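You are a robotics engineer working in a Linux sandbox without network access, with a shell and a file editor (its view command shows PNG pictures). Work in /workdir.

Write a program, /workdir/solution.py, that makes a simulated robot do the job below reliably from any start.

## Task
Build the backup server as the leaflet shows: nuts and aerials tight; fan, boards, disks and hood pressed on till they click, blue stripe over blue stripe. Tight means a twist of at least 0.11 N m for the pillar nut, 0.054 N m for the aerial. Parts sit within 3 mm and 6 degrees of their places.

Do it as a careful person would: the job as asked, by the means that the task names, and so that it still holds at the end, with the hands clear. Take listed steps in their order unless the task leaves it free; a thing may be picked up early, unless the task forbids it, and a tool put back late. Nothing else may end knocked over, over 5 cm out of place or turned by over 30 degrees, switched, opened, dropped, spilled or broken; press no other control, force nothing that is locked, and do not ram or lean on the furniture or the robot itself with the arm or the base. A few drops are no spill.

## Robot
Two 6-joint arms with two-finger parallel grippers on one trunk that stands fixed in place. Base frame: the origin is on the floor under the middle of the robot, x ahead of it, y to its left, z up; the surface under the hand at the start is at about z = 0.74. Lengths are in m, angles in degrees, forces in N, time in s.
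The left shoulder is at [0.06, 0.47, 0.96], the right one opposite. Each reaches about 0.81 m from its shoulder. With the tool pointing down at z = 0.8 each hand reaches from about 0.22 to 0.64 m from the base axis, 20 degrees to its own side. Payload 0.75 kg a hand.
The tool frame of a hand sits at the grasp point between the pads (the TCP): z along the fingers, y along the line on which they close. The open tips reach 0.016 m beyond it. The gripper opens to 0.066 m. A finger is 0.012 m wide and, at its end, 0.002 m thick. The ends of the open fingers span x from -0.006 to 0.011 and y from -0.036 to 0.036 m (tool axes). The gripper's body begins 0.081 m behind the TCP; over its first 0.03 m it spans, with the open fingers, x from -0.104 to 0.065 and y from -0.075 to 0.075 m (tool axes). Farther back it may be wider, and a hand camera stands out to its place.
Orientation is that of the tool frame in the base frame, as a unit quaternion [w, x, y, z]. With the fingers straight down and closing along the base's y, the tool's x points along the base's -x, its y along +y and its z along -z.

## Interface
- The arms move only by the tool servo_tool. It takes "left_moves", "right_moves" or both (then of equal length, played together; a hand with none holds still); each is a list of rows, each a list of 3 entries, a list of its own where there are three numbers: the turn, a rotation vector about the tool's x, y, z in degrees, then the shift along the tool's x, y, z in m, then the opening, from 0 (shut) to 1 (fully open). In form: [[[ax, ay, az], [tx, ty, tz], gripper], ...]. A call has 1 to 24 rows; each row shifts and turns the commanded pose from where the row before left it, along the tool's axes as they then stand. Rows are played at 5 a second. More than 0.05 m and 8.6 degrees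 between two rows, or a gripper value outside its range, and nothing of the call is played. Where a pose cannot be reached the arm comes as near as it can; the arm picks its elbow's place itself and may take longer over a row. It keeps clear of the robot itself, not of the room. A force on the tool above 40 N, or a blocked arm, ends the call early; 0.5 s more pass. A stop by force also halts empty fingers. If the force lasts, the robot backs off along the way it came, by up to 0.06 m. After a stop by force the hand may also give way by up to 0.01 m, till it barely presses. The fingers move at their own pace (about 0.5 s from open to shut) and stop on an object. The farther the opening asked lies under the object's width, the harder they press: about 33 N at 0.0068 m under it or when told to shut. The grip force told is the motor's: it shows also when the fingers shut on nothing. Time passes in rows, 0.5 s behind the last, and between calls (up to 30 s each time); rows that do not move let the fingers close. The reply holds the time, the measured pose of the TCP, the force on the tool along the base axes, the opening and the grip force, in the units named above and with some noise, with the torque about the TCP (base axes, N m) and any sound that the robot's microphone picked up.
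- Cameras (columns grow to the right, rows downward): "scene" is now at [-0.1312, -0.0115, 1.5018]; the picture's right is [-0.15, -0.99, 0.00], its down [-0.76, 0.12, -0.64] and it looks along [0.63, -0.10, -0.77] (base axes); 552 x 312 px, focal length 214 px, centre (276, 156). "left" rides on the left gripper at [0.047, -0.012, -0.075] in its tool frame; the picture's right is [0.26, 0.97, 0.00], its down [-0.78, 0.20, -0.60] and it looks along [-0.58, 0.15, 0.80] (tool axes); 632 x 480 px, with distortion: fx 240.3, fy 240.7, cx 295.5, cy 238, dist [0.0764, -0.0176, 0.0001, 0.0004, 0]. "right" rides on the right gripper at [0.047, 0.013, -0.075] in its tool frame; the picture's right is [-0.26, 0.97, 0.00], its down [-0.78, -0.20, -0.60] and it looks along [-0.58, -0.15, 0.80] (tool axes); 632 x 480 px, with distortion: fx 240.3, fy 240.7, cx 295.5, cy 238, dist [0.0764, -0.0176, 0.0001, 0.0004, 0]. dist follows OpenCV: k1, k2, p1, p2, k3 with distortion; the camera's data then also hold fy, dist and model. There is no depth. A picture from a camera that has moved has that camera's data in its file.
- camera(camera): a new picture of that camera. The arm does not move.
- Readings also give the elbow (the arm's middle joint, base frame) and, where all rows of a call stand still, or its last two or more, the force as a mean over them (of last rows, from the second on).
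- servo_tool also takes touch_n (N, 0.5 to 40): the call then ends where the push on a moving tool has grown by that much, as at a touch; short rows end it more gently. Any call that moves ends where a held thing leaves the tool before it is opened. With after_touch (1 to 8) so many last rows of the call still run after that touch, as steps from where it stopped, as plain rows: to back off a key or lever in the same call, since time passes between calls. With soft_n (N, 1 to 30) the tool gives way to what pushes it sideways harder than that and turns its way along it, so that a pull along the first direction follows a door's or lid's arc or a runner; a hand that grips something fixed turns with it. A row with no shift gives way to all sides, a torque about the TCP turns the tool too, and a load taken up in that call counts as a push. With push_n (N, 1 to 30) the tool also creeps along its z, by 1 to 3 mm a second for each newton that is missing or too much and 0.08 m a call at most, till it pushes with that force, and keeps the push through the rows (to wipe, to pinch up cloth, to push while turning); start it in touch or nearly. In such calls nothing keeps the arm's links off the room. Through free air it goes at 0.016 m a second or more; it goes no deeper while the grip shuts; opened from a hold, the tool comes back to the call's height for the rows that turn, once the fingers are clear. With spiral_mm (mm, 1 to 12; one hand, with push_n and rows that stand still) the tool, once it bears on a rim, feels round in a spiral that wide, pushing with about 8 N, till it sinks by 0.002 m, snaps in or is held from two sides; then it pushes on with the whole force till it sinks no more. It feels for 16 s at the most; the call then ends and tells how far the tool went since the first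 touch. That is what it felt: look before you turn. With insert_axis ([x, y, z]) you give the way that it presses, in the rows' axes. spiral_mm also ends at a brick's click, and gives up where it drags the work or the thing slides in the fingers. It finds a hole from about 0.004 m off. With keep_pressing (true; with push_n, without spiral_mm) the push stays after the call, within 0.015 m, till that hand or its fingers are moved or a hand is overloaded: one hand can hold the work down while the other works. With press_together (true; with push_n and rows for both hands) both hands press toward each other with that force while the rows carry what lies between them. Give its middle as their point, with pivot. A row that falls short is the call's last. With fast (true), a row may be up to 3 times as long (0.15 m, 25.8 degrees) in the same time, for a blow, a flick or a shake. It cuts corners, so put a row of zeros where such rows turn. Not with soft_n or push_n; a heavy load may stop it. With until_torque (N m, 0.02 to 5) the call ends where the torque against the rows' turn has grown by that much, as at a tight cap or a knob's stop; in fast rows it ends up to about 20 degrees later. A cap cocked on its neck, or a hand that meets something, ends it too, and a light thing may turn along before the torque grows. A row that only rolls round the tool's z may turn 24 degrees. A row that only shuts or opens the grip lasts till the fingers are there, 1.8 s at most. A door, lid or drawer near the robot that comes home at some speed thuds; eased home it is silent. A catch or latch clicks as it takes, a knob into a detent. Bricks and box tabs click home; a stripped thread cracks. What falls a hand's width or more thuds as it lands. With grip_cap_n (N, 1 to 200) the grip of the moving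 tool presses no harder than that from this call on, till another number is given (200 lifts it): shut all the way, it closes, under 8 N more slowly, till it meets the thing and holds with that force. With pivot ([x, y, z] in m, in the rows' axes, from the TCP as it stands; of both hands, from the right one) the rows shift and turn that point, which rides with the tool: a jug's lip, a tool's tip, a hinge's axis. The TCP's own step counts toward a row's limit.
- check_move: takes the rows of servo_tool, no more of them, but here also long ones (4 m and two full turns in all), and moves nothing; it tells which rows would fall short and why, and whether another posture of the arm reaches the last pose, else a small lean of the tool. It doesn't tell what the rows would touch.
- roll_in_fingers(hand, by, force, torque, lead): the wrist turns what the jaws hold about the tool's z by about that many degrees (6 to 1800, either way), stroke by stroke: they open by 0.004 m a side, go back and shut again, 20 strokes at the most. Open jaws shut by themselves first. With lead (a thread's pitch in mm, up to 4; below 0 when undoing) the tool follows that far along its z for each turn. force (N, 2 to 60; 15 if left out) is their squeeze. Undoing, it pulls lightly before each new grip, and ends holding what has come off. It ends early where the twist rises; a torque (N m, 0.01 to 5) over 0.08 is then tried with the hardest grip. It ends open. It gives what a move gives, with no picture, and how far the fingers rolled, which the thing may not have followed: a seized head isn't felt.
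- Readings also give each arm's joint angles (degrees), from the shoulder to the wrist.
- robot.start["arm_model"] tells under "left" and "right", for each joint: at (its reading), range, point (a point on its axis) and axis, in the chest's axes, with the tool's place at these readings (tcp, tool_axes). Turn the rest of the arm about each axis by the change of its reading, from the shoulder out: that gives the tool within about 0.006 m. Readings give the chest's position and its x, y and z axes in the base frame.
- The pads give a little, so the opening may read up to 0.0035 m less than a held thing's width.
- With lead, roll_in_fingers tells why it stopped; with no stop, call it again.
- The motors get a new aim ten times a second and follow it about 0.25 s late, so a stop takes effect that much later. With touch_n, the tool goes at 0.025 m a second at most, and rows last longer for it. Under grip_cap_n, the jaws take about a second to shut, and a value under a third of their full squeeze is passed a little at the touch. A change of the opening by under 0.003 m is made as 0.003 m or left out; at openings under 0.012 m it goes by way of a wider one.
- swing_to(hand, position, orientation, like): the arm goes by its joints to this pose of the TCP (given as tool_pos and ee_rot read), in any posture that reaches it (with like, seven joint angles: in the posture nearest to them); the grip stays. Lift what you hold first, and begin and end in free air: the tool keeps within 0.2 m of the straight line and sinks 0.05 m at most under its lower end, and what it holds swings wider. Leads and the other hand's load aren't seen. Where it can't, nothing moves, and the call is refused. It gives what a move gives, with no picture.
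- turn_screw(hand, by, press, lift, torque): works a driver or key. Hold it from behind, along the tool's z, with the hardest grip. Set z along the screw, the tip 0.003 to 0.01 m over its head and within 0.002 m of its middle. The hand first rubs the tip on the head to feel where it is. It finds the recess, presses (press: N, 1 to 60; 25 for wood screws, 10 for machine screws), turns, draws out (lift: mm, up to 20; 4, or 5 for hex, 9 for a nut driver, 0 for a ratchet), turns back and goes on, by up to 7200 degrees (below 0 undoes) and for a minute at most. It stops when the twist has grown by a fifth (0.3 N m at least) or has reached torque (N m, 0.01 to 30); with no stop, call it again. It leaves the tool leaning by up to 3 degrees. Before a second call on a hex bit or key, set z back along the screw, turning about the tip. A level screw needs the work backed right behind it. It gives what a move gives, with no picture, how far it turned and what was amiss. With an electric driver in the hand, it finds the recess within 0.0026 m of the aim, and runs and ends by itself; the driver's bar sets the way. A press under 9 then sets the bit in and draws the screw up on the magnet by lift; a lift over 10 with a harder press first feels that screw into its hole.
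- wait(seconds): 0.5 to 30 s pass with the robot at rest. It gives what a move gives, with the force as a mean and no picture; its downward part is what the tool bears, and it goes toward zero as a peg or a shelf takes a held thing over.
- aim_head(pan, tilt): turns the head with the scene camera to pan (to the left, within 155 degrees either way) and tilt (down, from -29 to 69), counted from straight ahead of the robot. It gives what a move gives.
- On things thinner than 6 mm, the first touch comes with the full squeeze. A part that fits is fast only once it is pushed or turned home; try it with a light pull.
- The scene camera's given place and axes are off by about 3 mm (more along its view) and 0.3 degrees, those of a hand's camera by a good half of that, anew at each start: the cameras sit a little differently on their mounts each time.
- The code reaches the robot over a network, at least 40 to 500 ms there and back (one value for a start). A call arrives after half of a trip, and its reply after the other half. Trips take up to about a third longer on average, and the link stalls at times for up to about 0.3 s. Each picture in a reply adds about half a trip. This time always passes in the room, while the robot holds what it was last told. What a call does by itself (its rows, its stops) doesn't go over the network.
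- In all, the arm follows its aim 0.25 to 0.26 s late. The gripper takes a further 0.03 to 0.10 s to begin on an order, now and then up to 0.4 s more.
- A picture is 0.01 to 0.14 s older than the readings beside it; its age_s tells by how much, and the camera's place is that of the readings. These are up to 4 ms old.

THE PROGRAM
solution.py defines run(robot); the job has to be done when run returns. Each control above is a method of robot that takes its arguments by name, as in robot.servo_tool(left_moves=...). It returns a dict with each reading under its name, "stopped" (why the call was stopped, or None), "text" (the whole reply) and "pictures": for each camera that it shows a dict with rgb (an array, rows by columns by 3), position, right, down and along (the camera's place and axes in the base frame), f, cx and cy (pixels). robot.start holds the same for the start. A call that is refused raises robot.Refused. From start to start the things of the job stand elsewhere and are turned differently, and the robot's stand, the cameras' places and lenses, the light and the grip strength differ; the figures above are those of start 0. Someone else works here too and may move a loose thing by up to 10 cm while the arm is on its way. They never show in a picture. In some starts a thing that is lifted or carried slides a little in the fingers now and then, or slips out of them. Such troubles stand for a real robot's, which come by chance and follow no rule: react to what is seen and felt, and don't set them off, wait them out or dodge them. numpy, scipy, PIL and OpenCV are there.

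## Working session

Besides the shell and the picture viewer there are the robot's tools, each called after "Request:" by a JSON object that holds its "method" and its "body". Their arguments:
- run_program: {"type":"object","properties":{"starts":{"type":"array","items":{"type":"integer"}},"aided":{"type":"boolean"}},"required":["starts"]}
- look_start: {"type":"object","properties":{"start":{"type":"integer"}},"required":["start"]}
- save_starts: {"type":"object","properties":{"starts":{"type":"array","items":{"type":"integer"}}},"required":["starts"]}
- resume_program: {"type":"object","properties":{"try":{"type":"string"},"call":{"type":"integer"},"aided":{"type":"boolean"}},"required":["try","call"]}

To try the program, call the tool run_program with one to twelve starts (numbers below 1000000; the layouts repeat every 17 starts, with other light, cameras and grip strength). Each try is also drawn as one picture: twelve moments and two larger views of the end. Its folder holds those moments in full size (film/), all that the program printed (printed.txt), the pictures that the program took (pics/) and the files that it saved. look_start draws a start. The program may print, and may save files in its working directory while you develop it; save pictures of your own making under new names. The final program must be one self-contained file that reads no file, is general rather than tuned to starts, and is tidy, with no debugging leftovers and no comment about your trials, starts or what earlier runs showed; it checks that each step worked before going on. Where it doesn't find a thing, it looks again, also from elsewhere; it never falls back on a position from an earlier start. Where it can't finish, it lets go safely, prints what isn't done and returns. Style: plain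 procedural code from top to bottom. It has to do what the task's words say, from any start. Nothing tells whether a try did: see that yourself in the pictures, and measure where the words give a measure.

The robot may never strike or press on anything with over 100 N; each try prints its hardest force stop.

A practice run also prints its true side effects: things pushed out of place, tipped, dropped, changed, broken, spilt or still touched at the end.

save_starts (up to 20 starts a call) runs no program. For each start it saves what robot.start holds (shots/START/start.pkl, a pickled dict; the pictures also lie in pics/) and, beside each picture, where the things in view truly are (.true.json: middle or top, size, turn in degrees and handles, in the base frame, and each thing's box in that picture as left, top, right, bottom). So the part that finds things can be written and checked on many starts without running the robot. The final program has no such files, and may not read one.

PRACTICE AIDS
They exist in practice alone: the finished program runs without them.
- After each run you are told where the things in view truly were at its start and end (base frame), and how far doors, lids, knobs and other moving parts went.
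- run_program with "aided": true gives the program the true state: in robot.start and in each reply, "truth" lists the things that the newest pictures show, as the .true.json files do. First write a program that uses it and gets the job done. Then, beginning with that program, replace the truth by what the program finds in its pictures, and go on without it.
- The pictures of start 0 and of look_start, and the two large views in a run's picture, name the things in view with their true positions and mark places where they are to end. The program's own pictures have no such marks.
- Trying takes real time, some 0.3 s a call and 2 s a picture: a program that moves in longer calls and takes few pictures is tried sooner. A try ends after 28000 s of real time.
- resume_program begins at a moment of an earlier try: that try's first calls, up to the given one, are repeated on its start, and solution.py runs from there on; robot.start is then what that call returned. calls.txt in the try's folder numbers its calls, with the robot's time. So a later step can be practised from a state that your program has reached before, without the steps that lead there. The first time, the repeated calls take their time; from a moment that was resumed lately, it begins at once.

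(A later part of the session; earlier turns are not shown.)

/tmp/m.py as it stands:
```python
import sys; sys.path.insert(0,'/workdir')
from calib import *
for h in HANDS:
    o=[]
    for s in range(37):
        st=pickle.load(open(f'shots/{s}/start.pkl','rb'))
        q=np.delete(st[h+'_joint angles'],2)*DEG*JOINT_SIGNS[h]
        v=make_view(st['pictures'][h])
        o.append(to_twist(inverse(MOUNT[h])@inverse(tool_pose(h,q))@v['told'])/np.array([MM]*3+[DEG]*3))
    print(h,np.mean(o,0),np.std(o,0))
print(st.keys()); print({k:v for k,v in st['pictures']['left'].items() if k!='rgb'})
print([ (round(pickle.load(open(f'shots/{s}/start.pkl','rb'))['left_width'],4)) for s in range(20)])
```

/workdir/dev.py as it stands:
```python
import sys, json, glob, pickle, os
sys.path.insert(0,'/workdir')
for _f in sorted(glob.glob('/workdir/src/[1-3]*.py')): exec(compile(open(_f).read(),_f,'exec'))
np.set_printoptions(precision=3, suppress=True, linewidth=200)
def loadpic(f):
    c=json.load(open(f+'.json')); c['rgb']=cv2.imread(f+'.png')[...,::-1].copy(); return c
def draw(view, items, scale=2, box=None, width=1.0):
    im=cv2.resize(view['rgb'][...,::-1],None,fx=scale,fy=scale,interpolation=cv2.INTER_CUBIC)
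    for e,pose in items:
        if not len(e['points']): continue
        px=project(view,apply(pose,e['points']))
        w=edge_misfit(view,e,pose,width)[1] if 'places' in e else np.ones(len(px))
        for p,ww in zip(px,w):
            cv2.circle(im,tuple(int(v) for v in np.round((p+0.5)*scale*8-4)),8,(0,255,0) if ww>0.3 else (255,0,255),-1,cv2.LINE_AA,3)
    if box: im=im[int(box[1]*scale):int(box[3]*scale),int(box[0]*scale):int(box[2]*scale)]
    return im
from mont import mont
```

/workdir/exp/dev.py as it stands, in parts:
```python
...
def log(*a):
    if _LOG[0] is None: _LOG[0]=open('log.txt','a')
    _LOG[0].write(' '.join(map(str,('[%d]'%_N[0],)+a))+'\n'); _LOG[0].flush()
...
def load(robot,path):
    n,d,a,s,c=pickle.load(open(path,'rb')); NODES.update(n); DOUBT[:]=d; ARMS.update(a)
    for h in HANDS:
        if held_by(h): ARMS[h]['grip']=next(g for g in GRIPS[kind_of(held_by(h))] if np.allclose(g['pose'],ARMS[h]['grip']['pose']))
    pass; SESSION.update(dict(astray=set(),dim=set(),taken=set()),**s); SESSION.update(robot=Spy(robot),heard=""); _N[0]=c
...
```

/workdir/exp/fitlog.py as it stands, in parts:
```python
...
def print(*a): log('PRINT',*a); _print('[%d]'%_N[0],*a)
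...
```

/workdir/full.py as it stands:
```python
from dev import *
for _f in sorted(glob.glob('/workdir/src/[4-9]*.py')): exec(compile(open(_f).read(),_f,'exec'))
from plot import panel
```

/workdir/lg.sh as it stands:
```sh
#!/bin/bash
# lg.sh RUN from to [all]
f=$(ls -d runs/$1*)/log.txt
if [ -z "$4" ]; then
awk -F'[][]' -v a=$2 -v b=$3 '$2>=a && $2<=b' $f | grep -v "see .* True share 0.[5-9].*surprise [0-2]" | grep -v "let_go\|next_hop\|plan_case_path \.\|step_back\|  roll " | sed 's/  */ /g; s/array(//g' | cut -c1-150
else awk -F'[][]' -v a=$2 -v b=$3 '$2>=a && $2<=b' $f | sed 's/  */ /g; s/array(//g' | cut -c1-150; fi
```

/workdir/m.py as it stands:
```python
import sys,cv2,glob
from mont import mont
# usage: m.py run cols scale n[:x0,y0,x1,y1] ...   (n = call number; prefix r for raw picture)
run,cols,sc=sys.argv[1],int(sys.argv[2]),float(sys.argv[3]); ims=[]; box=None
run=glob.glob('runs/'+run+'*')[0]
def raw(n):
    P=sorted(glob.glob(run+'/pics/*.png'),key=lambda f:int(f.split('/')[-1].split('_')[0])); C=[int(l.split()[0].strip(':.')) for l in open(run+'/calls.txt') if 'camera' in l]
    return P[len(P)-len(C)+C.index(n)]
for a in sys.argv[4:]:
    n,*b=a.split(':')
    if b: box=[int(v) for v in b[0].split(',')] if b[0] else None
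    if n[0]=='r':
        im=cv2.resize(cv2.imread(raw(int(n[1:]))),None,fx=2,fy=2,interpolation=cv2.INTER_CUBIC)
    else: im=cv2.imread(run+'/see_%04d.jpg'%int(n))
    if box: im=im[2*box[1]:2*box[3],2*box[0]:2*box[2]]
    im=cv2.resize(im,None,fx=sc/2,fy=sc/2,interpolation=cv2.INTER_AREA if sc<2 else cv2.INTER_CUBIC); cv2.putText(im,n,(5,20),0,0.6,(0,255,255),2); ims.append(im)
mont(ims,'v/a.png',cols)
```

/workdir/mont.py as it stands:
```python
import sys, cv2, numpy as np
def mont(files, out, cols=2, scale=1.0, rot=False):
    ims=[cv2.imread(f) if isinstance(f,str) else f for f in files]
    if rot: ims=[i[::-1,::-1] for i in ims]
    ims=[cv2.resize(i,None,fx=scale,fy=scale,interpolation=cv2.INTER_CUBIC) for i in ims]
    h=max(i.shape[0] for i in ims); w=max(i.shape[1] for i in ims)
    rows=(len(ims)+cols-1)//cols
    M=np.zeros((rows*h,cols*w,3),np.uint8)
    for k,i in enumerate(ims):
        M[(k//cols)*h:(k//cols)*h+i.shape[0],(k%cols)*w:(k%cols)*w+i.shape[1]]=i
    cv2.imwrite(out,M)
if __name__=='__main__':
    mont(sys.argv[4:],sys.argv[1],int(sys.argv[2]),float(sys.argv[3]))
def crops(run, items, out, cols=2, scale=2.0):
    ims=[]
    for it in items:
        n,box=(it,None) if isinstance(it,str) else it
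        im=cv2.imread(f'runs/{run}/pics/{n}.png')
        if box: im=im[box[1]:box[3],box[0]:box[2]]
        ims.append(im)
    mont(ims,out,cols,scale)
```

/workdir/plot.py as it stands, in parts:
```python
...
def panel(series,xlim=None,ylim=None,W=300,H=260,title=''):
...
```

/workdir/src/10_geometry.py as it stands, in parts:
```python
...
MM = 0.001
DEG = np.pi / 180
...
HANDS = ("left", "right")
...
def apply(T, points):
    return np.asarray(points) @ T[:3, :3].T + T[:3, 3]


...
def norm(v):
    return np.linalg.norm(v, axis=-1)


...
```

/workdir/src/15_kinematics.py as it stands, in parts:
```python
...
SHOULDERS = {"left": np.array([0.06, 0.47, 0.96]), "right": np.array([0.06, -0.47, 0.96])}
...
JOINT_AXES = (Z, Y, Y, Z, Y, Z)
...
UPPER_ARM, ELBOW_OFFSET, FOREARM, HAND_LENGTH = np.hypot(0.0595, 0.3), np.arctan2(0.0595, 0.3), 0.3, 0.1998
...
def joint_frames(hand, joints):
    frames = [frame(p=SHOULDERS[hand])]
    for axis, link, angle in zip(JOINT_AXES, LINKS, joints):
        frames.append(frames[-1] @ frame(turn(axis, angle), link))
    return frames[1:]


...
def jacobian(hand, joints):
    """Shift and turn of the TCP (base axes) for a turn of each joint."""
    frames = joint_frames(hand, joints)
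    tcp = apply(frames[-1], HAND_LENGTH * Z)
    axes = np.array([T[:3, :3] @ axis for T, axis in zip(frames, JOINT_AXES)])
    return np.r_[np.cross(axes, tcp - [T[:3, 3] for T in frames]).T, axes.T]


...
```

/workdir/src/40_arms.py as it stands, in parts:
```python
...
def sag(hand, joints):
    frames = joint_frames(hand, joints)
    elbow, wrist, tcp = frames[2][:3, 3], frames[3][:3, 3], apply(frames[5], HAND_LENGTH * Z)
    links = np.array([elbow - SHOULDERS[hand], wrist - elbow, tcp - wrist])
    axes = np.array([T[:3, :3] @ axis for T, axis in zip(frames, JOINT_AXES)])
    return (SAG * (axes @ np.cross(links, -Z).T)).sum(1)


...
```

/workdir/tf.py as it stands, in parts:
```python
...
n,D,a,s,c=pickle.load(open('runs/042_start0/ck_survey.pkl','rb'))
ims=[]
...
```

```bash
cd /workdir; for s in 1 2 3 5; do echo == $s; grep "carry\|pick .* case\|PRINT\|<s\|see case False" runs/043_start$s/log.txt | sed 's/  */ /g; s/true.*yaw/yaw/' | cut -c1-175 | head -32; done
```

```text
== 1
[64] carry_case .
[64] pick right case [562 -16 740 -83 0] lean 32 w 16
[73] PRINT Setback with the processor: the fingers do not get round the case
[74] carry_case .
[74] pick right case [561 -15 740 -83 0] lean 40 w 16
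[84] carrying [559.6 -16.4 741.2 -82.3 0.4 -0.3] [-0.9 -0. 1.1 -0.1 0. -0. ] load 4.5 F [ 5.2 4.1 -11.6] T [-0.13 -0.06 0. ] w 15.8 sq 31 yaw -83.0 tilt 1 est-true [4. 2. 1.]
[86] carrying [561. -16.9 742.9 -82.7 0.5 0. ] [-0.9 -0. 1.1 -0.1 0. -0. ] load 6.8 F [ 3.1 2.3 -13.5] T [-0.25 -0.04 0.07] w 15.8 sq 31 yaw -83.0 tilt 1 est-true [3. 1. 1.]
[88] carrying [561.4 31.2 744.6 -82. 0.4 0.7] [-1. -0. 1.1 -0.2 0.2 -0.1] load 8.7 F [-4.7 -6.1 -5.9] T [-0.34 0. -0.07] w 15.8 sq 31 yaw -83.0 tilt 1 est-true [3. 1. 1.]
[90] carrying [550.2 35.3 740.7 -84.4 -0.2 -0. ] [-1.4 -0.1 1.4 -0.5 2.4 0.5] load 10.0 F [ 23.8 24. -16.6] T [ 0.27 0.11 -0.2 ] w 15.8 sq 31 yaw -85.0 tilt 0 est-true [3. 1. 
[91] <servo_tool> stopped in row 6 (right hand): the force on the tool passed its limit at 40 N (the readings are from after the stop); the commanded pose is now the measured 
[92] PRINT Setback with the processor: the right hand met something
[97] carry_case .
[97] pick left case [545 33 740 -84 0] lean 0 w 10
[111] carrying [543.4 32.2 742.7 -82.8 -1.7 -0. ] [ 0. 0.5 -0.3 2.2 0.9 -0.4] load 4.5 F [ 3.4 -2.4 -9.3] T [ 0.29 -0.12 0. ] w 9.4 sq 31 yaw -83.0 tilt 2 est-true [3. 1. 1.]
[113] carrying [545.9 28.7 746. -83.3 -3.8 0. ] [-0.2 1.9 0.4 7.7 1.5 -0.2] load 6.4 F [11. -7.2 -8.3] T [ 0.35 -0.03 0. ] w 10.1 sq 31 yaw -84.0 tilt 4 est-true [3. 1. 1.]
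[115] see case False share 0.30 n 783 surprise 2.7 [-1.8 2.6 -6.6 0.8 4.7 1. ]
[115] see case False share 0.28 n 789 surprise 2.3 [-1.5 1.6 -6.7 -0. 4.3 0.1]
[115] PRINT Setback with the processor: the case is not where it was
[137] carry_case .
[137] pick left case [519 43 740 -82 0] lean 0 w 10
[147] carrying [518.7 42.3 742.5 -81.1 -1.7 0.1] [ 0.3 0.4 0.2 1.8 1.3 -0.1] load 4.5 F [ 1.3 -0.7 -8.7] T [ 0.26 -0.05 -0.1 ] w 9.4 sq 31 yaw -81.0 tilt 2 est-true [4. 1. 1.]
[149] carrying [520.9 38.6 745.7 -81.2 -3.6 0. ] [0.2 1.6 0.7 6.6 1.9 0.1] load 6.5 F [ 9.6 -7.8 -7.8] T [ 0.36 0.11 -0.04] w 9.7 sq 31 yaw -81.0 tilt 4 est-true [4. 0. 1.]
[151] see case False share 0.28 n 790 surprise 3.6 [-1.1 0.8 -9.1 -0.8 4.7 0.4]
[151] see case False share 0.28 n 793 surprise 3.4 [-1.2 0.8 -9. -0.8 4.7 0.4]
[151] PRINT Setback with the processor: the case is not where it was
[173] carry_case .
[173] pick left case [489 46 740 -78 0] lean -8 w 10
[183] carrying [487.9 44.6 745.3 -77.6 -3.5 -0. ] [ 0.3 1.1 0.2 4.2 0.8 -0.5] load 4.5 F [ 7.8 -5.8 -8.5] T [0.36 0.11 0. ] w 9.7 sq 31 yaw -78.0 tilt 3 est-true [4. 0. 1.]
[185] carrying [487.8 42.8 744.7 -77.3 -2.9 -0.1] [ 0.1 2.1 1. 8.2 1.9 -1. ] load 5.6 F [ 8.6 -6.4 -9.2] T [0.36 0.05 0.07] w 10.1 sq 32 yaw -77.0 tilt 3 est-true [ 4. -0. 1.]
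[187] carrying [460.8 48.5 746.6 -69.3 -4.1 -0.2] [-0.1 3.6 2.3 13.8 3.1 -2.1] load 6.9 F [ 7.6 -5.6 -8.4] T [0.24 0.2 0.13] w 10.1 sq 31 yaw -70.0 tilt 4 est-true [ 4. -1. 1.
[189] carrying [457.2 53.4 746.3 -42.9 -1.5 -0.2] [-0.1 3.9 2.8 15.5 3.3 -2.1] load 7.6 F [ 6.3 -4.9 -11.2] T [ 0.49 0.49 -0.11] w 10.1 sq 31 yaw -43.0 tilt 2 est-true [ 4. -1
[192] carrying [460. 51.1 753.9 -14.7 1.2 0.3] [-0.1 4. 2.9 16. 3.3 -2.2] load 8.4 F [ 2.3 -3.8 -10.8] T [ 0.21 0.64 -0.02] w 10.1 sq 31 yaw -15.0 tilt 1 est-true [5. 0. 1.]
== 2
[77] PRINT Setback with the processor: the nut 2 is not where it was
[119] carry_case .
[119] pick left case [601 51 740 0 0] lean -16 w 10
[134] carrying [600.9 51.5 742.8 0.2 -1.8 -0.1] [ 1.2 0.5 1. 2. -0.2 -0.6] load 4.5 F [ 1.3 -2.1 -8.5] T [-0.11 0.15 0.03] w 9.5 sq 30 yaw 0.0 tilt 2 est-true [1. 1. 1.]
[136] carrying [602.8 51. 745.5 -0.3 -3.5 -0. ] [ 1.2 1.8 2.1 6.4 -0.3 -1.7] load 6.4 F [11.9 -8.7 -8.7] T [0.05 0.3 0.18] w 9.5 sq 30 yaw -1.0 tilt 4 est-true [2. 1. 1.]
[138] see case False share 0.28 n 710 surprise 3.1 [-1.3 0.6 -8.8 1. 5.2 0.1]
[138] see case False share 0.29 n 709 surprise 3.1 [-1.6 -1. -8.7 -0. 5. -1.5]
[138] PRINT Setback with the processor: the case is not where it was
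[159] carry_case .
[159] pick left case [562 53 740 -1 0] lean -8 w 10
[173] carrying [561.7 53.6 743.8 -2. -2.3 -0. ] [ 0.6 0.7 1.6 2.7 -0.7 -0.2] load 4.5 F [ 8.8 -8.3 -8.6] T [-0.07 0.16 0.01] w 9.5 sq 30 yaw -2.0 tilt 2 est-true [1. 1. 1.]
[175] carrying [564.3 52.5 745.6 -1.7 -3.5 0. ] [ 0.8 2. 2.2 7.7 -1.5 -1. ] load 6.1 F [10.2 -9.1 -7.5] T [0.06 0.29 0.01] w 9.5 sq 30 yaw -2.0 tilt 4 est-true [1. 1. 1.]
[177] see case False share 0.29 n 711 surprise 3.8 [ -1.8 -2.4 -10.5 0. 6.2 -1.7]
[177] see case False share 0.30 n 720 surprise 3.9 [ -1.7 -3. -10.6 -0.2 5.9 -2. ]
[177] PRINT Setback with the processor: the case is not where it was
[178] <servo_tool> stopped in row 5 (left hand): the held thing left the tool; the commanded pose is now the measured one ['stopped in row 5 (left hand): the held thing left t
[179] PRINT Setback with the processor: the case is not where it was
[197] carry_case .
[197] pick left case [555 76 741 -6 0] lean 0 w 10
[208] carrying [555.6 78. 744.4 -6.2 -2.2 0.1] [ 0.2 0.7 -0.8 2.8 -0.4 0.3] load 4.5 F [ 6.3 -6.3 -8.7] T [-0.11 0.29 -0.06] w 9.5 sq 30 yaw -7.0 tilt 2 est-true [1. 1. 2.]
[210] carrying [557. 78. 745.3 -6.1 -2.9 0.2] [ 0.5 1.8 -0.3 6.7 -1.3 0. ] load 5.9 F [ 8.1 -8.5 -8.3] T [-0.03 0.38 -0.04] w 9.9 sq 30 yaw -6.0 tilt 3 est-true [2. 1. 2.]
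[212] carrying [533.7 93.8 747.4 -6.8 -4.4 0.1] [ 0.7 3.5 1. 13.6 -2.2 0.3] load 7.0 F [ 7. -6.5 -8.6] T [ 0.11 0.22 -0.18] w 10.5 sq 30 yaw -7.0 tilt 5 est-true [1. 1. 2.]
[214] carrying [500.5 94.3 751.6 1.7 0.6 1.7] [ 0.7 3.7 1.3 15.2 -2.2 0.3] load 7.5 F [ 7. -7.9 -11.4] T [0. 0.71 0.02] w 10.5 sq 30 yaw 1.0 tilt 2 est-true [1. 1. 2.]
[216] carrying [483.6 98.2 751.1 21.8 2.9 1.4] [ 0.6 3.8 1.5 15.3 -2.2 0.3] load 6.7 F [-4.8 7.1 -5.1] T [-0.15 0.58 -0.02] w 10.5 sq 30 yaw 21.0 tilt 3 est-true [1. 0. 2.]
[218] carrying [462. 107.8 751. 33.3 3.1 0.8] [ 0.6 3.8 1.6 15.4 -2.2 0.3] load 6.1 F [-4.5 8. -6.1] T [-0.39 0.44 -0.07] w 10.5 sq 30 yaw 33.0 tilt 3 est-true [1. 1. 1.]
[220] carrying [461.2 107. 750.7 33.3 2.9 0.7] [ 0.5 3.9 1.7 15.5 -2.2 0.2] load 5.5 F [ 4.8 -9.2 -11.4] T [-0.28 0.5 0. ] w 10.5 sq 30 yaw 33.0 tilt 3 est-true [2. 0. 1.]
[225] see case False share 0.17 n 777 surprise 1.6 [ 1.1 -1.1 -0.8 -0. 0.2 -1.4]
[225] see case False share 0.17 n 777 surprise 1.2 [ 1.1 -1.1 -0.8 -0.1 0.2 -1.4]
[225] PRINT Setback with the processor: the case is not where it was
[257] PRINT Setback with the processor: the case is nowhere to be seen
[289] PRINT Setback with the processor: the case is nowhere to be seen
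[321] PRINT Setback with the processor: the case is nowhere to be seen
== 3
[44] PRINT Setback with the processor: the fan is not where it was
[89] carry_case .
[89] pick left case [547 50 740 -91 0] lean 0 w 10
[104] carrying [546.2 49.9 742.9 -90.5 -1.7 0.1] [-0.5 0.6 -0.6 2.3 0.5 -0.3] load 4.5 F [ 0.1 -1. -8.7] T [ 0.32 -0.17 0.06] w 9.5 sq 32 yaw -91.0 tilt 2 est-true [0. 5. 1.]
[106] carrying [547.3 47.9 746.4 -90.8 -4. -0. ] [-0.5 2. 0.1 8.1 0.9 0.2] load 6.3 F [12.9 -8. -7.7] T [ 0.4 -0.03 -0.02] w 9.9 sq 33 yaw -91.0 tilt 4 est-true [0. 5. 2.]
[108] carrying [531.7 59.8 746.5 -79.1 -3.6 -0.7] [-0.6 3.4 1.4 13.7 1. -0.7] load 7.1 F [10.5 -7.7 -9.7] T [ 0.54 0.08 -0.09] w 10.3 sq 34 yaw -80.0 tilt 4 est-true [-1. 5. 1
[110] carrying [532.6 63.5 752.1 -50.8 0.6 -0.4] [-0.5 3.5 1.6 14.3 0.9 -0.9] load 7.9 F [ 7.4 -4.6 -10.6] T [ 0.61 0.46 -0.09] w 10.3 sq 33 yaw -51.0 tilt 1 est-true [-0. 5. 
[113] carrying [532.8 68.3 746.9 -22.5 0.7 1. ] [-0.5 3.5 1.7 14.5 0.7 -0.9] load 6.9 F [-0.2 1.4 -5.8] T [ 0.34 0.64 -0.02] w 10.3 sq 33 yaw -23.0 tilt 1 est-true [-1. 5. 1.]
[116] carrying [536.5 71.6 751.1 5. 2.1 1.9] [-0.5 3.6 1.6 15. 0.7 -0.8] load 7.6 F [-4.1 7.3 -6. ] T [-0.14 0.65 -0.04] w 10.3 sq 33 yaw 4.0 tilt 3 est-true [-0. 5. 2.]
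[118] carrying [500.4 71. 747.3 11.7 2.7 1.6] [-0.6 3.6 1.8 15.1 0.5 -0.8] load 6.9 F [ 5.9 -8.9 -14. ] T [-0.2 0.54 -0.14] w 10.3 sq 33 yaw 11.0 tilt 3 est-true [-0. 4. 3.]
[120] carrying [447.7 66.3 757. 16.4 3.5 0.5] [-0.6 3.7 2. 15.3 0.5 -0.7] load 7.5 F [ 5.1 -9.4 -11.7] T [-0.07 0.55 -0.09] w 10.3 sq 32 yaw 16.0 tilt 3 est-true [-0. 4. 2.]
[122] carrying [442.6 68.2 751.5 17.5 1.9 0.3] [-0.5 3.7 2. 15.5 0.4 -0.7] load 5.1 F [-1.5 1.9 -5.8] T [-0.19 0.54 -0.04] w 10.3 sq 33 yaw 17.0 tilt 2 est-true [0. 4. 2.]
[127] see case False share 0.13 n 820 surprise 1.6 [ 1. 0.7 0.7 0.3 -0.2 -1.3]
[127] see case False share 0.13 n 785 surprise 1.7 [ 1.2 -3.8 0.5 0.3 -0.3 -1. ]
[127] PRINT Setback with the processor: the case is not where it was
[159] PRINT Setback with the processor: the case is nowhere to be seen
[191] PRINT Setback with the processor: the case is nowhere to be seen
[223] PRINT Setback with the processor: the case is nowhere to be seen
[232] <servo_tool> None ['heard: thud, thud']
[255] PRINT Setback with the processor: the case is nowhere to be seen
[287] PRINT Setback with the processor: the case is nowhere to be seen
[319] PRINT Setback with the processor: the case is nowhere to be seen
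[351] PRINT Setback with the processor: the case is nowhere to be seen
[383] PRINT Setback with the processor: the case is nowhere to be seen
[415] PRINT Setback with the heat sink: the case is nowhere to be seen
[447] PRINT Setback with the heat sink: the case is nowhere to be seen
[479] PRINT Setback with the heat sink: the case is nowhere to be seen
[511] PRINT Setback with the heat sink: the case is nowhere to be seen
[543] PRINT Setback with the heat sink: the case is nowhere to be seen
[575] PRINT Setback with the heat sink: the case is nowhere to be seen
[607] PRINT Setback with the heat sink: the case is nowhere to be seen
[639] PRINT Setback with the heat sink: the case is nowhere to be seen
== 5
[39] carry_case .
[39] pick right case [607 -32 740 -95 0] lean 24 w 16
[52] carrying [606.1 -31.4 741. -95.1 0.8 -0.2] [-0.7 0.1 0.7 0.7 -0.2 -0.2] load 4.5 F [ 0.3 -0.6 -10.2] T [-0.37 -0.06 -0.02] w 15.9 sq 33 yaw -95.0 tilt 1 est-true [ 3. -3.
[54] carrying [607.2 -30.3 739.6 -95.2 0.1 0. ] [-0.7 0.2 0.7 1.2 -0.1 -0.3] load 6.9 F [18.3 15.6 -9.7] T [-0.61 0.26 -0.06] w 15.9 sq 33 yaw -95.0 tilt 0 est-true [ 3. -2. 0
[56] carrying [589.8 -26.8 740.1 -91.9 0. 0. ] [-0.8 0.5 1. 3.2 0.1 0.3] load 9.7 F [ 21.5 16.8 -13.3] T [-0.44 -0.12 -0.19] w 16.4 sq 33 yaw -92.0 tilt 0 est-true [ 3. -2. 1.
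[59] carrying [576. -5.4 759.5 -63. -3.3 1.1] [-0.7 0.8 1.4 5. 0.1 -0.4] load 12.0 F [-7.3 -4. -6.3] T [-0.56 -0.24 -0.02] w 16.7 sq 34 yaw -63.0 tilt 4 est-true [ 3. -2. -0.]
[61] carrying [573.8 -11. 757.7 -62.4 -3.9 0.1] [-0.7 0.8 1.4 5. 0.1 -0.5] load 8.8 F [ 6.8 5.7 -9.8] T [-0.43 -0.27 -0.08] w 16.7 sq 33 yaw -62.0 tilt 4 est-true [ 2. -2. 0.]
[66] carry_case done 43s (array([-106.9, -114.7, 0. , 0. , 0. , 62. ]), 'yaw -61.0 tilt 0 est-true [ 3. -2. 0.]')
[66] carry_case .
[66] pick right case [574 -16 740 -62 0] lean 40 w 10
[79] carrying [572.4 -19.2 742.8 -59.3 -1.9 -0. ] [ 3.3 -0.8 0.9 -2.6 0.8 3.8] load 4.5 F [ 5.9 12.9 -9.1] T [ 0.15 0.27 -0.19] w 9.3 sq 33 yaw -59.0 tilt 2 est-true [ 3. -2. 
[80] <servo_tool> stopped in row 4 (right hand): the held thing left the tool; the commanded pose is now the measured one ['stopped in row 4 (right hand): the held thing left 
[81] PRINT Setback with the processor: the case is not where it was
[101] carry_case .
[101] pick right case [579 -24 740 -60 0] lean 32 w 16
[113] carrying [576.8 -23.8 741.1 -60.1 -0.1 -0.2] [ 0.3 0. -0.7 0.4 -0.4 -0.2] load 4.5 F [-0.4 0.3 -6.2] T [-0.21 -0.28 -0.03] w 15.9 sq 33 yaw -60.0 tilt 0 est-true [ 3. -3
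[115] carrying [580.3 -18.5 750.8 -60.5 -1.1 0.5] [ 0.3 0. -0.7 0.4 -0.4 -0.2] load 6.9 F [ 4.7 5.1 -11.2] T [-0.39 -0.08 -0.03] w 15.9 sq 33 yaw -60.0 tilt 1 est-true [ 3. -3
[117] carrying [559.6 -7.4 740.5 -59.8 -0. 0. ] [ 0.4 0.1 -0.6 1. -0.4 -0.5] load 6.4 F [ 16.9 13.1 -12.3] T [-0.34 -0.2 -0.04] w 15.9 sq 34 yaw -60.0 tilt 0 est-true [ 3. -2.
[120] carrying [544.4 12.2 750.2 -38.5 -2.8 1.1] [ 0.4 0.3 -0.5 1.6 -0.4 -0.4] load 8.9 F [-12.1 -8.7 -4.3] T [-0.19 -0.34 -0.04] w 16.1 sq 33 yaw -38.0 tilt 3 est-true [ 3. -
[122] carrying [518.7 17.9 743.1 -30.4 -1.8 0.1] [ 0.3 0.6 -0.5 2.9 0.7 -0.9] load 8.5 F [ 19. 14.6 -14.2] T [-0.26 -0.54 0.04] w 16.3 sq 33 yaw -30.0 tilt 2 est-true [ 3. -2.
[124] carrying [488.4 23. 744.8 -28.9 -2.7 0.2] [ 0. 0.8 -0.4 4.2 2.2 -1.2] load 10.3 F [ 20.8 14.5 -15.4] T [-0.29 -0.59 0.05] w 16.7 sq 33 yaw -29.0 tilt 3 est-true [ 3. -0.
[126] carrying [451.7 27.2 747.2 -24.7 -4.1 0.2] [-0.3 0.8 -0.1 4. 4.2 -1.9] load 11.6 F [ 21.5 16. -17.1] T [-0.29 -0.54 0.12] w 16.8 sq 33 yaw -25.0 tilt 4 est-true [ 3. -0.
[128] carrying [411. 47.7 766.3 -4.2 -6.4 4.5] [-0.2 0.6 0.2 3.3 4.2 -0.7] load 12.0 F [-7.8 -7.4 -6.1] T [-0.04 -0.37 -0.06] w 16.5 sq 33 yaw -4.0 tilt 8 est-true [3. 0. 2.]
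[130] carrying [414.5 34.3 750.6 -2.1 -2.9 2.1] [-0.2 0.6 0.1 3.3 4.1 -0.7] load 6.8 F [ 10.5 9.7 -13.8] T [-0.01 -0.21 -0.04] w 16.5 sq 33 yaw -2.0 tilt 3 est-true [ 2. -0. 2
[135] carry_case done 55s (array([ 3.7, -7.3, -0.1, 0. , 0. , 2. ]), 'yaw -2.0 tilt 0 est-true [3. 1. 1.]')
[189] PRINT Setback with the processor: the processor does not go in
[201] carry_case .
[201] pick left case [416 30 740 -2 0] lean -8 w 16
[215] carrying [414.6 28.4 743.4 -1.6 -0.2 -0.4] [-0.1 0. -0.5 0.5 0.1 0. ] load 4.5 F [ 10.8 -10.6 -11.5] T [ 0.11 -0.32 0.05] w 15.9 sq 32 yaw -2.0 tilt 1 est-true [ 4. -2. 
[217] carrying [413.4 26.6 749.2 -1.5 -0.9 -0.8] [-0.1 0. -0.5 0.6 0.1 0.1] load 6.2 F [ 1.1 -1.6 -10. ] T [ 0.09 -0.35 -0.01] w 15.9 sq 33 yaw -1.0 tilt 1 est-true [ 4. -1. 1
[219] carrying [422.8 26.3 750.7 3.7 -0.6 -1. ] [-0.1 0. -0.5 0.6 0.1 0. ] load 6.1 F [ 2.1 -2.4 -10.7] T [ 0.02 -0.34 -0.01] w 15.9 sq 33 yaw 4.0 tilt 1 est-true [ 4. -0. 1.]
[221] carrying [420.3 28.6 745.7 3.4 -1.2 -0.2] [-0.1 0. -0.5 0.6 0.1 0.1] load 5.6 F [-3.3 3.6 -6.2] T [ 0.1 -0.32 0.02] w 15.9 sq 33 yaw 4.0 tilt 2 est-true [ 4. -1. 1.]
```

```bash
cd /workdir; python3 m.py 043_start3 2 0.9 r104 r122 r127 r130 2>&1 | tail -1; sed -n '122,131p' runs/043_start3/calls.txt; ./lg.sh 043_start3 122 128 all
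```

```text
ValueError: 130 is not in list
122 281.8 s camera
123 284.3 s servo_tool
124 285.4 s servo_tool
125 286.8 s servo_tool
126 289.7 s servo_tool
127 289.9 s camera
128 295.2 s servo_tool
129 295.5 s camera
130 297.6 s servo_tool
131 297.8 s camera
[122] see case True share 0.52 n 743 surprise 0.1 [-0. -0. -0.2 -0. 0.1 -0. ]
[122] carrying [442.6 68.2 751.5 17.5 1.9 0.3] [-0.5 3.7 2. 15.5 0.4 -0.7] load 5.1 F [-1.5 1.9 -5.8] T [-0.19 0.54 -0.04] w 10.3 sq 33 true [0.442, 0
[123] let_go left .
[125] let_go done 2s F [ 3. -3. -2.1] T [-0.07 0.46 -0.09] w 16.3 sq 0
[127] see case False share 0.13 n 820 surprise 1.6 [ 1. 0.7 0.7 0.3 -0.2 -1.3]
[127] see case False share 0.13 n 785 surprise 1.7 [ 1.2 -3.8 0.5 0.3 -0.3 -1. ]
[127] lose case
[127] PRINT Setback with the processor: the case is not where it was
[127] step_back
[127] find case
```

View /workdir/v/a.png

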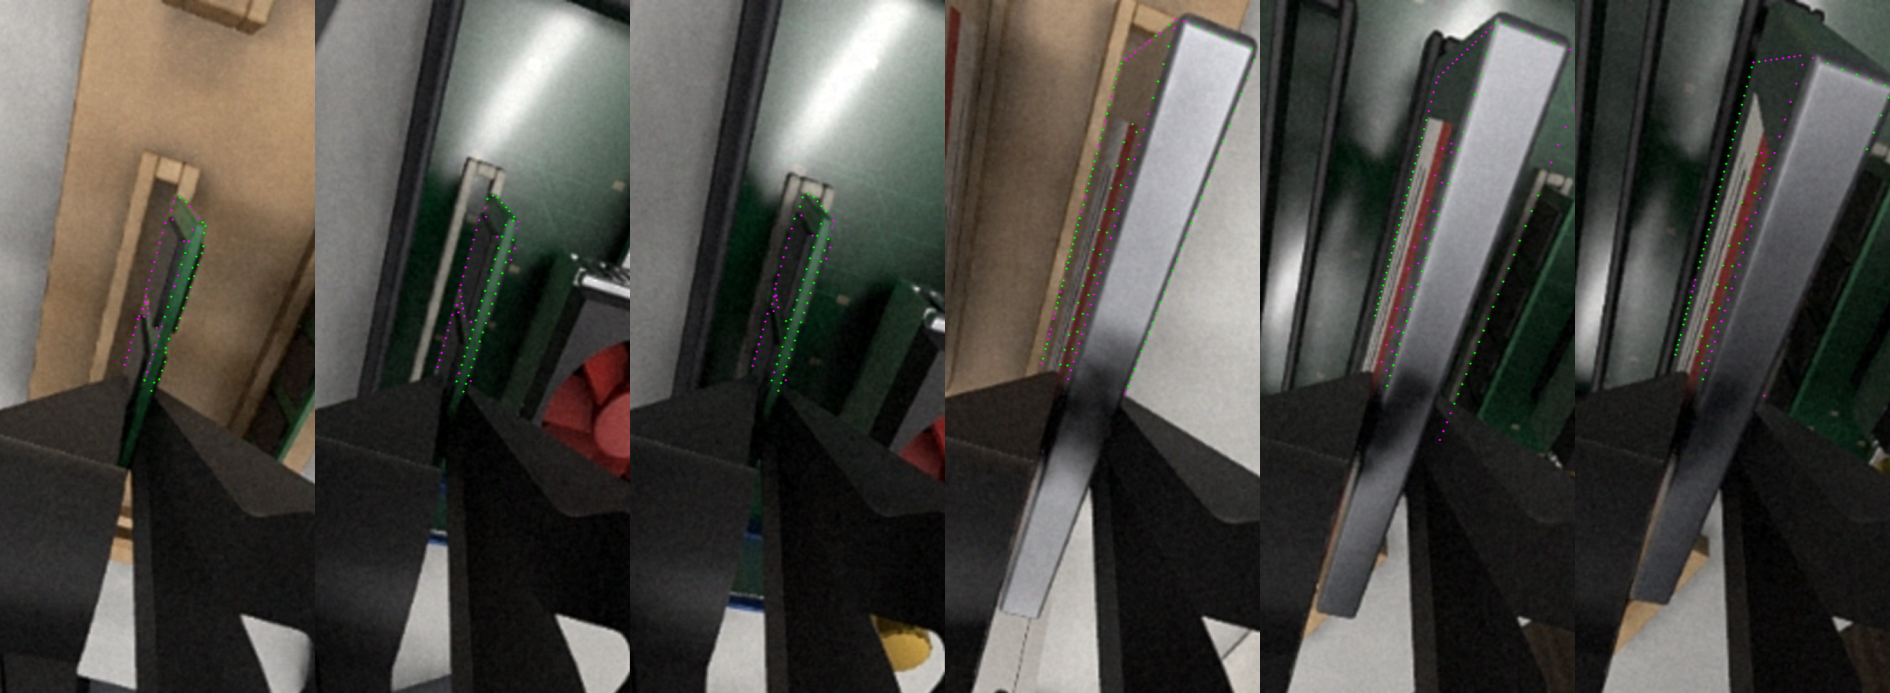

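```bash
cd /workdir; python3 m.py 043_start3 2 0.8 r104 r122 r127 r129 2>&1 | tail -1
```

```text
(no output)
```

View /workdir/v/a.png

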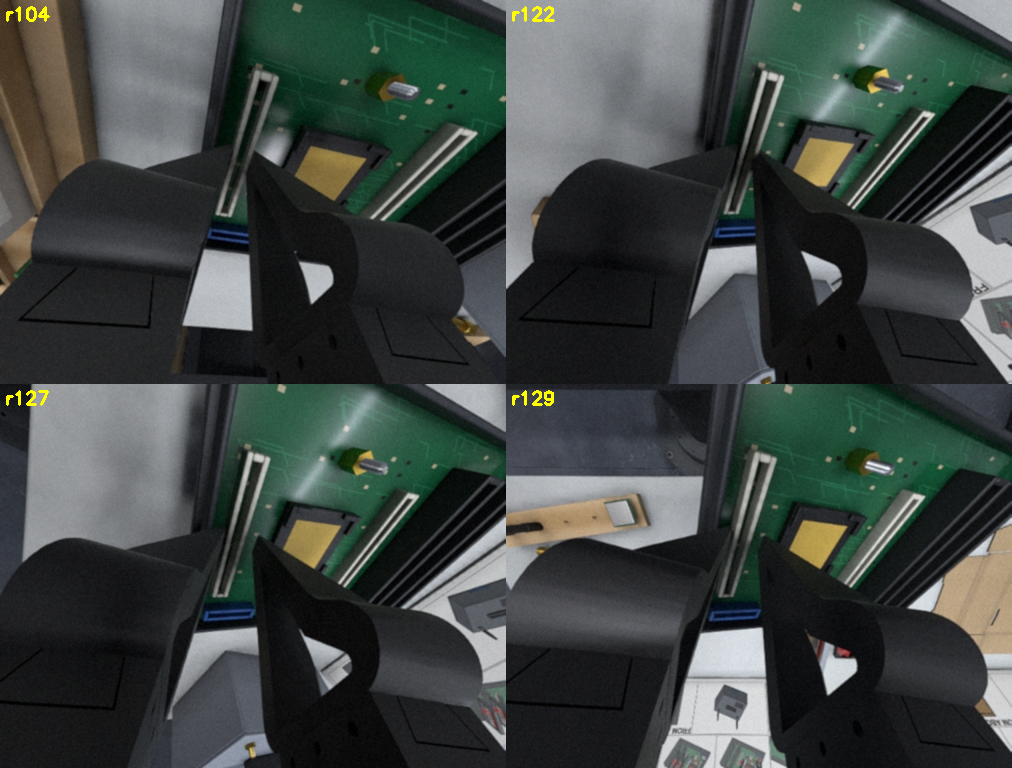

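```bash
cd /workdir; cat > an_mv.py <<'EOF'
from full import *
np.set_printoptions(precision=2,suppress=True,linewidth=200)
def moves(pat):
    M=[]
    for f in sorted(glob.glob('runs/'+pat+'/moves.pkl')):
        with open(f,'rb') as fh:
            while True:
                try: m=pickle.load(fh); m['run']=f.split('/')[1]; M.append(m)
                except EOFError: break
    return M
if __name__=='__main__':
    M=moves(sys.argv[1])
    for by in sorted({m['by'] for m in M}):
        E=np.array([jacobian(m['hand'],m['goal'])[:3]@(m['got']-m['goal']) for m in M if m['by']==by])/MM
        Q=np.array([m['got']-m['goal'] for m in M if m['by']==by])/DEG
        print(by,len(E),'err pct',np.percentile(norm(E),[50,80,95]),'z mean %.1f sd %.1f'%(E[:,2].mean(),E[:,2].std()),'joint rms',np.sqrt((Q**2).mean(0)))
    for run in sorted({m['run'] for m in M}):
        for h in HANDS:
            S=[m for m in M if m['run']==run and m['hand']==h]
            if S: print(run,h,len(S),S[-1]['slack'][0]/DEG,S[-1]['slack'][1]/DEG)
EOF
python3 an_mv.py '043*'; cat fitsag.py | head -40
```

```text
carry_case 62 err pct [ 6.99 11.08 14.31] z mean -0.9 sd 4.7 joint rms [0.37 0.67 0.58 2.49 0.63 0.72]
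line_up 5 err pct [1.23 3.92 4.02] z mean -1.9 sd 1.3 joint rms [0.08 0.25 0.41 0.17 0.4  0.39]
pick 54 err pct [1.98 2.93 3.77] z mean 0.4 sd 2.6 joint rms [0.1  0.28 0.46 0.16 0.35 0.18]
put 9 err pct [1.54 1.92 2.16] z mean -0.4 sd 0.8 joint rms [0.07 0.14 0.26 0.21 0.28 0.24]
rise 42 err pct [1.47 2.59 4.19] z mean -1.6 sd 3.7 joint rms [0.04 0.4  0.38 0.23 0.32 0.22]
settle 73 err pct [1.49 2.35 3.69] z mean 0.0 sd 1.5 joint rms [0.08 0.17 0.37 0.16 0.29 0.14]
travel 756 err pct [1.83 2.77 4.25] z mean -0.2 sd 1.8 joint rms [0.18 0.3  0.42 0.17 0.29 0.24]
043_start1 left 75 [ 0.19 -0.27  0.23  0.2  -0.07 -0.24] [ 0.   -0.51  0.25  0.21 -0.18 -0.12]
043_start1 right 41 [ 0.07 -0.08  0.09 -0.09  0.33 -0.02] [-0.16 -0.2  -0.13 -0.18  0.27  0.08]
043_start2 left 243 [ 0.17  0.41 -0.19 -0.06  0.35  0.25] [ 0.16  0.05 -0.25 -0.14  0.2   0.18]
043_start2 right 137 [-0.37 -0.29  0.76 -0.13  0.28 -0.07] [-0.14 -0.75  0.46 -0.1  -0.93  0.08]
043_start3 left 229 [ 0.5   0.5  -0.57 -0.22 -0.07  0.19] [ 0.31  0.14 -0.43 -0.41  0.19  0.2 ]
043_start3 right 155 [ 0.07  0.28 -0.35 -0.2   0.23  0.14] [-0.18 -0.02 -0.3  -0.11  0.35  0.17]
043_start5 left 47 [ 0.17 -0.3   0.27 -0.1  -0.01 -0.09] [-0.15 -0.28 -0.02 -0.13 -0.15 -0.13]
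043_start5 right 74 [-0.07 -0.33  0.41  0.19  0.05 -0.01] [-0.07 -0.24  0.03  0.06  0.1  -0.15]
from full import *
np.set_printoptions(precision=2,suppress=True,linewidth=220)
def levers(h,q):
    fr=joint_frames(h,q); e,w,t=fr[2][:3,3],fr[3][:3,3],apply(fr[5],HAND_LENGTH*Z)
    links=np.array([e-SHOULDERS[h],w-e,t-w,fr[5][:3,0]*0.2]); axes=np.array([T[:3,:3]@a for T,a in zip(fr,JOINT_AXES)])
    return axes@np.cross(links,-Z).T
L=pickle.load(open(f'runs/014_start40/L.pkl','rb'))
ims=[];ims2=[]
for j in range(6):
    A=[];b=[]
    for n,h,q0,aim,q,d in L:
        lv=levers(h,q)[j]; s=np.sign(d[j])
        A.append(np.r_[lv,s,s*abs(lv[:3].sum())]); b.append((aim-q)[j]/DEG)
    A=np.array(A);b=np.array(b)
    use=[[4],[0,1,2,3,4,5],[1,2,3,4,5],[2,3,4,5],[2,3,4,5],[3,4]][j]
    x=np.linalg.lstsq(A[:,use],b,rcond=None)[0]; res=b-A[:,use]@x
    print(j,len(b),use,x,'rms',res.std().round(2))
    ims.append(panel([(A[A[:,4]==s,:3].sum(1),b[A[:,4]==s],c) for s,c in((1,'r'),(-1,'b'))]))
    ims2.append(panel([(np.flatnonzero(A[:,4]==s),res[A[:,4]==s],c) for s,c in((1,'r'),(-1,'b'))]))
mont(ims+ims2,'v/a.png',6)
```

```bash
cd /workdir; cat > an_mv2.py <<'EOF'
from an_mv import *
def levers(h,q):
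    fr=joint_frames(h,q); e,w,t=fr[2][:3,3],fr[3][:3,3],apply(fr[5],HAND_LENGTH*Z)
    links=np.array([e-SHOULDERS[h],w-e,t-w,fr[5][:3,0]*0.2]); axes=np.array([T[:3,:3]@a for T,a in zip(fr,JOINT_AXES)])
    return axes@np.cross(links,-Z).T
M=[m for m in moves('043*') if m['held']!='case']
# drop repeated survey moves
seen={}; K=[]
for m in M:
    k=(m['run'],m['hand'],tuple(np.round(m['goal']/DEG)),tuple(np.round(m['start']/DEG/3))); seen[k]=seen.get(k,0)+1
    if seen[k]<=1 or m['by']!='travel': K.append(m)
M=K; print(len(M))
keys=sorted({(m['run'],m['hand']) for m in M}); ims=[]
for j in range(6):
    A=[];b=[];G=[];D=[]
    for m in M:
        d=(m['got']-m['start'])[j]/DEG
        if abs(d)<0.25 or np.sign(d)!=np.sign((m['goal']-m['start'])[j]): continue
        lv=levers(m['hand'],m['got'])[j]; s=np.sign(d); dr=sag(m['hand'],m['got'])[j]/DEG
        A.append(np.r_[lv,s,s*abs(dr),s*min(abs(d),20)/20,s*min(abs(d),2)/2]); b.append((m['aim']-m['got'])[j]/DEG); G.append(keys.index((m['run'],m['hand']))); D.append((d,dr))
    A=np.array(A);b=np.array(b);G=np.array(G);D=np.array(D); O=np.eye(len(keys))[G]
    out=[]
    for name,Xm in (('base',A),('+off',np.c_[A,O]),('+off+band',np.c_[A,O,O*A[:,4:5]]),('+gain',np.c_[A,O,O*A[:,4:5],O*D[:,1:2]])):
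        R=np.diag(np.r_[np.full(8,1e-4),np.full(Xm.shape[1]-8,0.3)]); x=np.linalg.solve(Xm.T@Xm+R,Xm.T@b); res=b-Xm@x
        out.append('%s %.2f/%.2f'%(name,res.std(),1.48*np.median(abs(res))))
        if name=='+off+band': xx=x; r2=res
    print(j,len(b),out,'\n   ',xx[:8],'off',xx[8:16],'band',xx[16:24])
    ims.append(panel([(np.sign(D[:,0])*np.log(1+abs(D[:,0])),r2,'r')])); ims.append(panel([(D[A[:,4]==s,1]+1e-3*np.random.rand((A[:,4]==s).sum()),(b-O@xx[8:16])[A[:,4]==s],c) for s,c in((1,'r'),(-1,'b'))]))
mont(ims[::2]+ims[1::2],'v/a.png',6)
EOF
python3 an_mv2.py
```

```text
385
0 176 ['base 0.22/0.19', '+off 0.18/0.16', '+off+band 0.17/0.16', '+gain 0.17/0.16'] 
    [ 0.    0.    0.    0.    0.18  0.   -0.02  0.13] off [ 0.07 -0.   -0.02 -0.07  0.28  0.11  0.03 -0.08] band [ 0.06 -0.06 -0.01  0.11  0.02 -0.11 -0.03  0.02]
1 323 ['base 0.34/0.27', '+off 0.31/0.28', '+off+band 0.30/0.28', '+gain 0.30/0.27'] 
    [-3.4  -2.91  0.21  0.23  0.12  0.5  -0.14  0.18] off [0.   0.39 0.15 0.11 0.06 0.52 0.28 0.18] band [-0.06 -0.01  0.04  0.11  0.03 -0.05 -0.03 -0.02]
2 322 ['base 0.46/0.41', '+off 0.41/0.40', '+off+band 0.40/0.37', '+gain 0.39/0.37'] 
    [ 0.83 -1.17  1.23  0.57  0.27  0.4   0.35 -0.32] off [-0.06 -0.36 -0.39  0.21 -0.42 -0.38 -0.35 -0.18] band [-0.03 -0.11 -0.04  0.27 -0.09  0.06  0.03 -0.1 ]
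3 231 ['base 0.22/0.18', '+off 0.20/0.18', '+off+band 0.19/0.17', '+gain 0.19/0.17'] 
    [ 0.    0.   -2.97  0.48 -0.01  0.08  0.16  0.08] off [ 0.01  0.01  0.17  0.01  0.1  -0.09 -0.14  0.02] band [-0.04 -0.06  0.03 -0.03  0.04 -0.02  0.    0.08]
4 349 ['base 0.30/0.29', '+off 0.28/0.27', '+off+band 0.28/0.28', '+gain 0.27/0.28'] 
    [-0.13 -0.42 -2.87  0.06  0.04 -0.07  0.1   0.01] off [ 0.    0.19  0.2  -0.23  0.24  0.16  0.11  0.09] band [ 0.   -0.04 -0.    0.02  0.02  0.03  0.01 -0.04]
5 246 ['base 0.24/0.21', '+off 0.23/0.19', '+off+band 0.22/0.19', '+gain 0.22/0.19'] 
    [ 0.35 -0.08 -0.    0.87  0.13  0.   -0.05  0.15] off [-0.06  0.03 -0.04  0.07  0.12  0.22 -0.11  0.06] band [ 0.01  0.04 -0.02 -0.01  0.02 -0.05  0.    0.  ]
```

View /workdir/v/a.png

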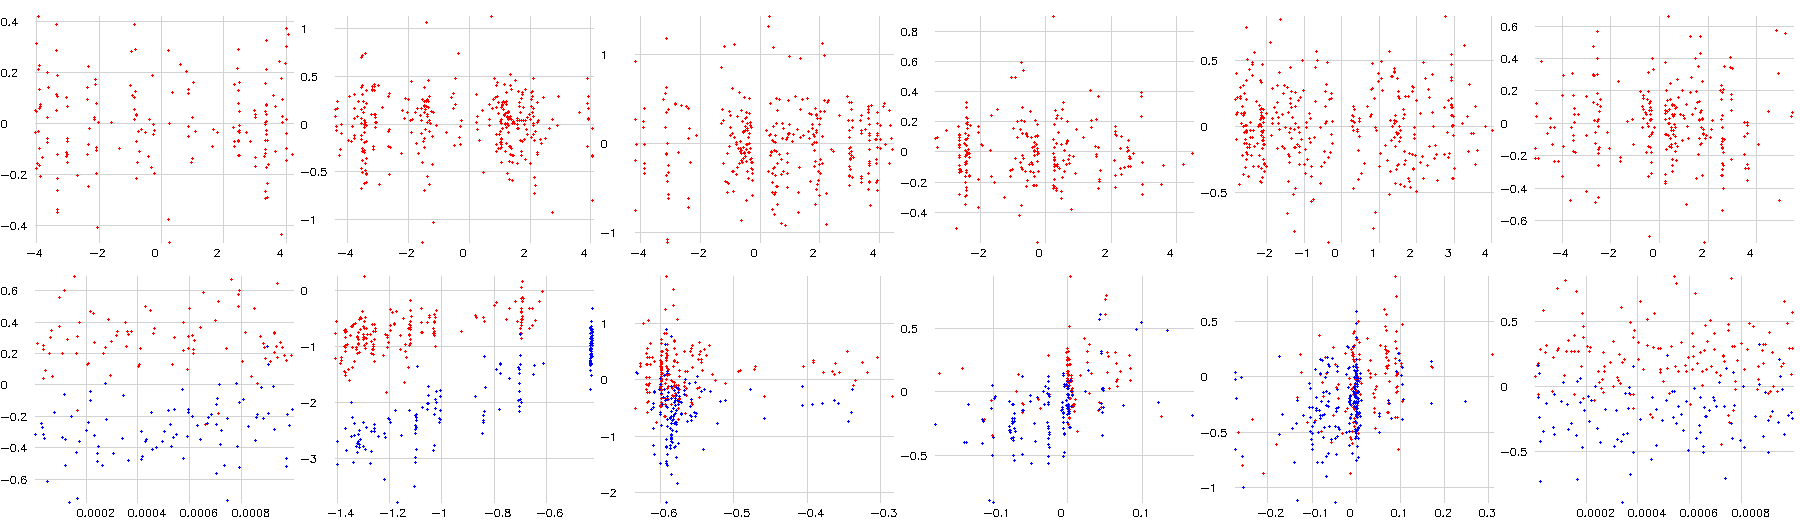

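```bash
cd /workdir; cat > an_mv3.py <<'EOF'
from an_mv import *
M=[m for m in moves('043*') if m['held']!='case']
G={}
for m in M: G.setdefault((m['run'],m['hand'],tuple(np.round(m['goal']/DEG)),tuple(np.sign(m['goal']-m['start']))),[]).append(m)
S=[]
for k,L in G.items():
    if len(L)>=8: S.append(np.array([(m['aim']-m['got'])/DEG for m in L]))
print(len(S),'within-group sd',np.sqrt(np.mean([s.var(0) for s in S],0)))
R=np.vstack([s-s.mean(0) for s in S]); print(np.corrcoef(R.T)); print(S[3].T); print(S[12].T)
EOF
python3 an_mv3.py
```

```text
36 within-group sd [0.15 0.36 0.42 0.18 0.25 0.19]
[[ 1.    0.15 -0.05 -0.33  0.01  0.71]
 [ 0.15  1.   -0.5  -0.53  0.44  0.07]
 [-0.05 -0.5   1.   -0.15 -0.8   0.  ]
 [-0.33 -0.53 -0.15  1.   -0.03 -0.25]
 [ 0.01  0.44 -0.8  -0.03  1.   -0.03]
 [ 0.71  0.07  0.   -0.25 -0.03  1.  ]]
[[-0.33 -0.45 -0.22 -0.36 -0.07 -0.26  0.12 -0.3  -0.26 -0.4  -0.12 -0.29 -0.27 -0.32 -0.29 -0.17 -0.2  -0.15 -0.17]
 [-0.52 -0.33 -0.36  0.   -0.8  -0.37 -0.62 -0.45  0.32  0.23  0.18  0.21 -0.26 -0.31 -0.22 -0.24 -0.23 -0.47  0.05]
 [-0.71 -0.8  -1.07 -1.43 -1.4  -2.06 -1.47 -2.08 -1.5  -1.7  -1.49 -1.44 -1.33 -1.09 -1.36 -1.24 -1.39 -0.63 -1.42]
 [-0.12 -0.22 -0.17 -0.16  0.19  0.13  0.19  0.25 -0.2  -0.09 -0.1  -0.1  -0.07 -0.2  -0.17 -0.27 -0.13 -0.28 -0.15]
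 [-0.12  0.09  0.47  0.35  0.32  0.61  0.27  0.66 -0.04  0.56  0.18  0.41  0.47  0.21  0.44  0.8   0.65  0.01  0.66]
 [ 0.3  -0.12  0.29  0.09  0.49  0.09  0.75 -0.08  0.48  0.34  0.5   0.36 -0.13  0.28  0.14  0.25  0.06  0.52  0.47]]
[[ 0.63  0.11  0.31  0.22  0.33  0.58  0.28  0.6   0.49  0.43  0.77  0.42  0.4   0.42  0.63]
 [-2.4  -2.01 -1.98 -1.02 -1.1  -1.17 -1.13 -1.26 -1.23 -1.36 -1.41 -1.35 -1.56 -1.2  -0.87]
 [-0.74 -0.77 -0.73 -0.56 -0.61 -0.49 -0.36 -0.36 -0.32 -0.51 -0.12 -0.33 -0.09 -0.45 -0.47]
 [ 0.43  0.41  0.24  0.14  0.07 -0.05 -0.   -0.04 -0.02  0.05 -0.05  0.07 -0.11 -0.01 -0.05]
 [ 0.28  0.2   0.09  0.34  0.36  0.12  0.04  0.29  0.07  0.39  0.12  0.08  0.33  0.38  0.17]
 [ 0.12 -0.17 -0.21 -0.1   0.01  0.47  0.18  0.44  0.45  0.11  0.52  0.03  0.09  0.2   0.56]]
```

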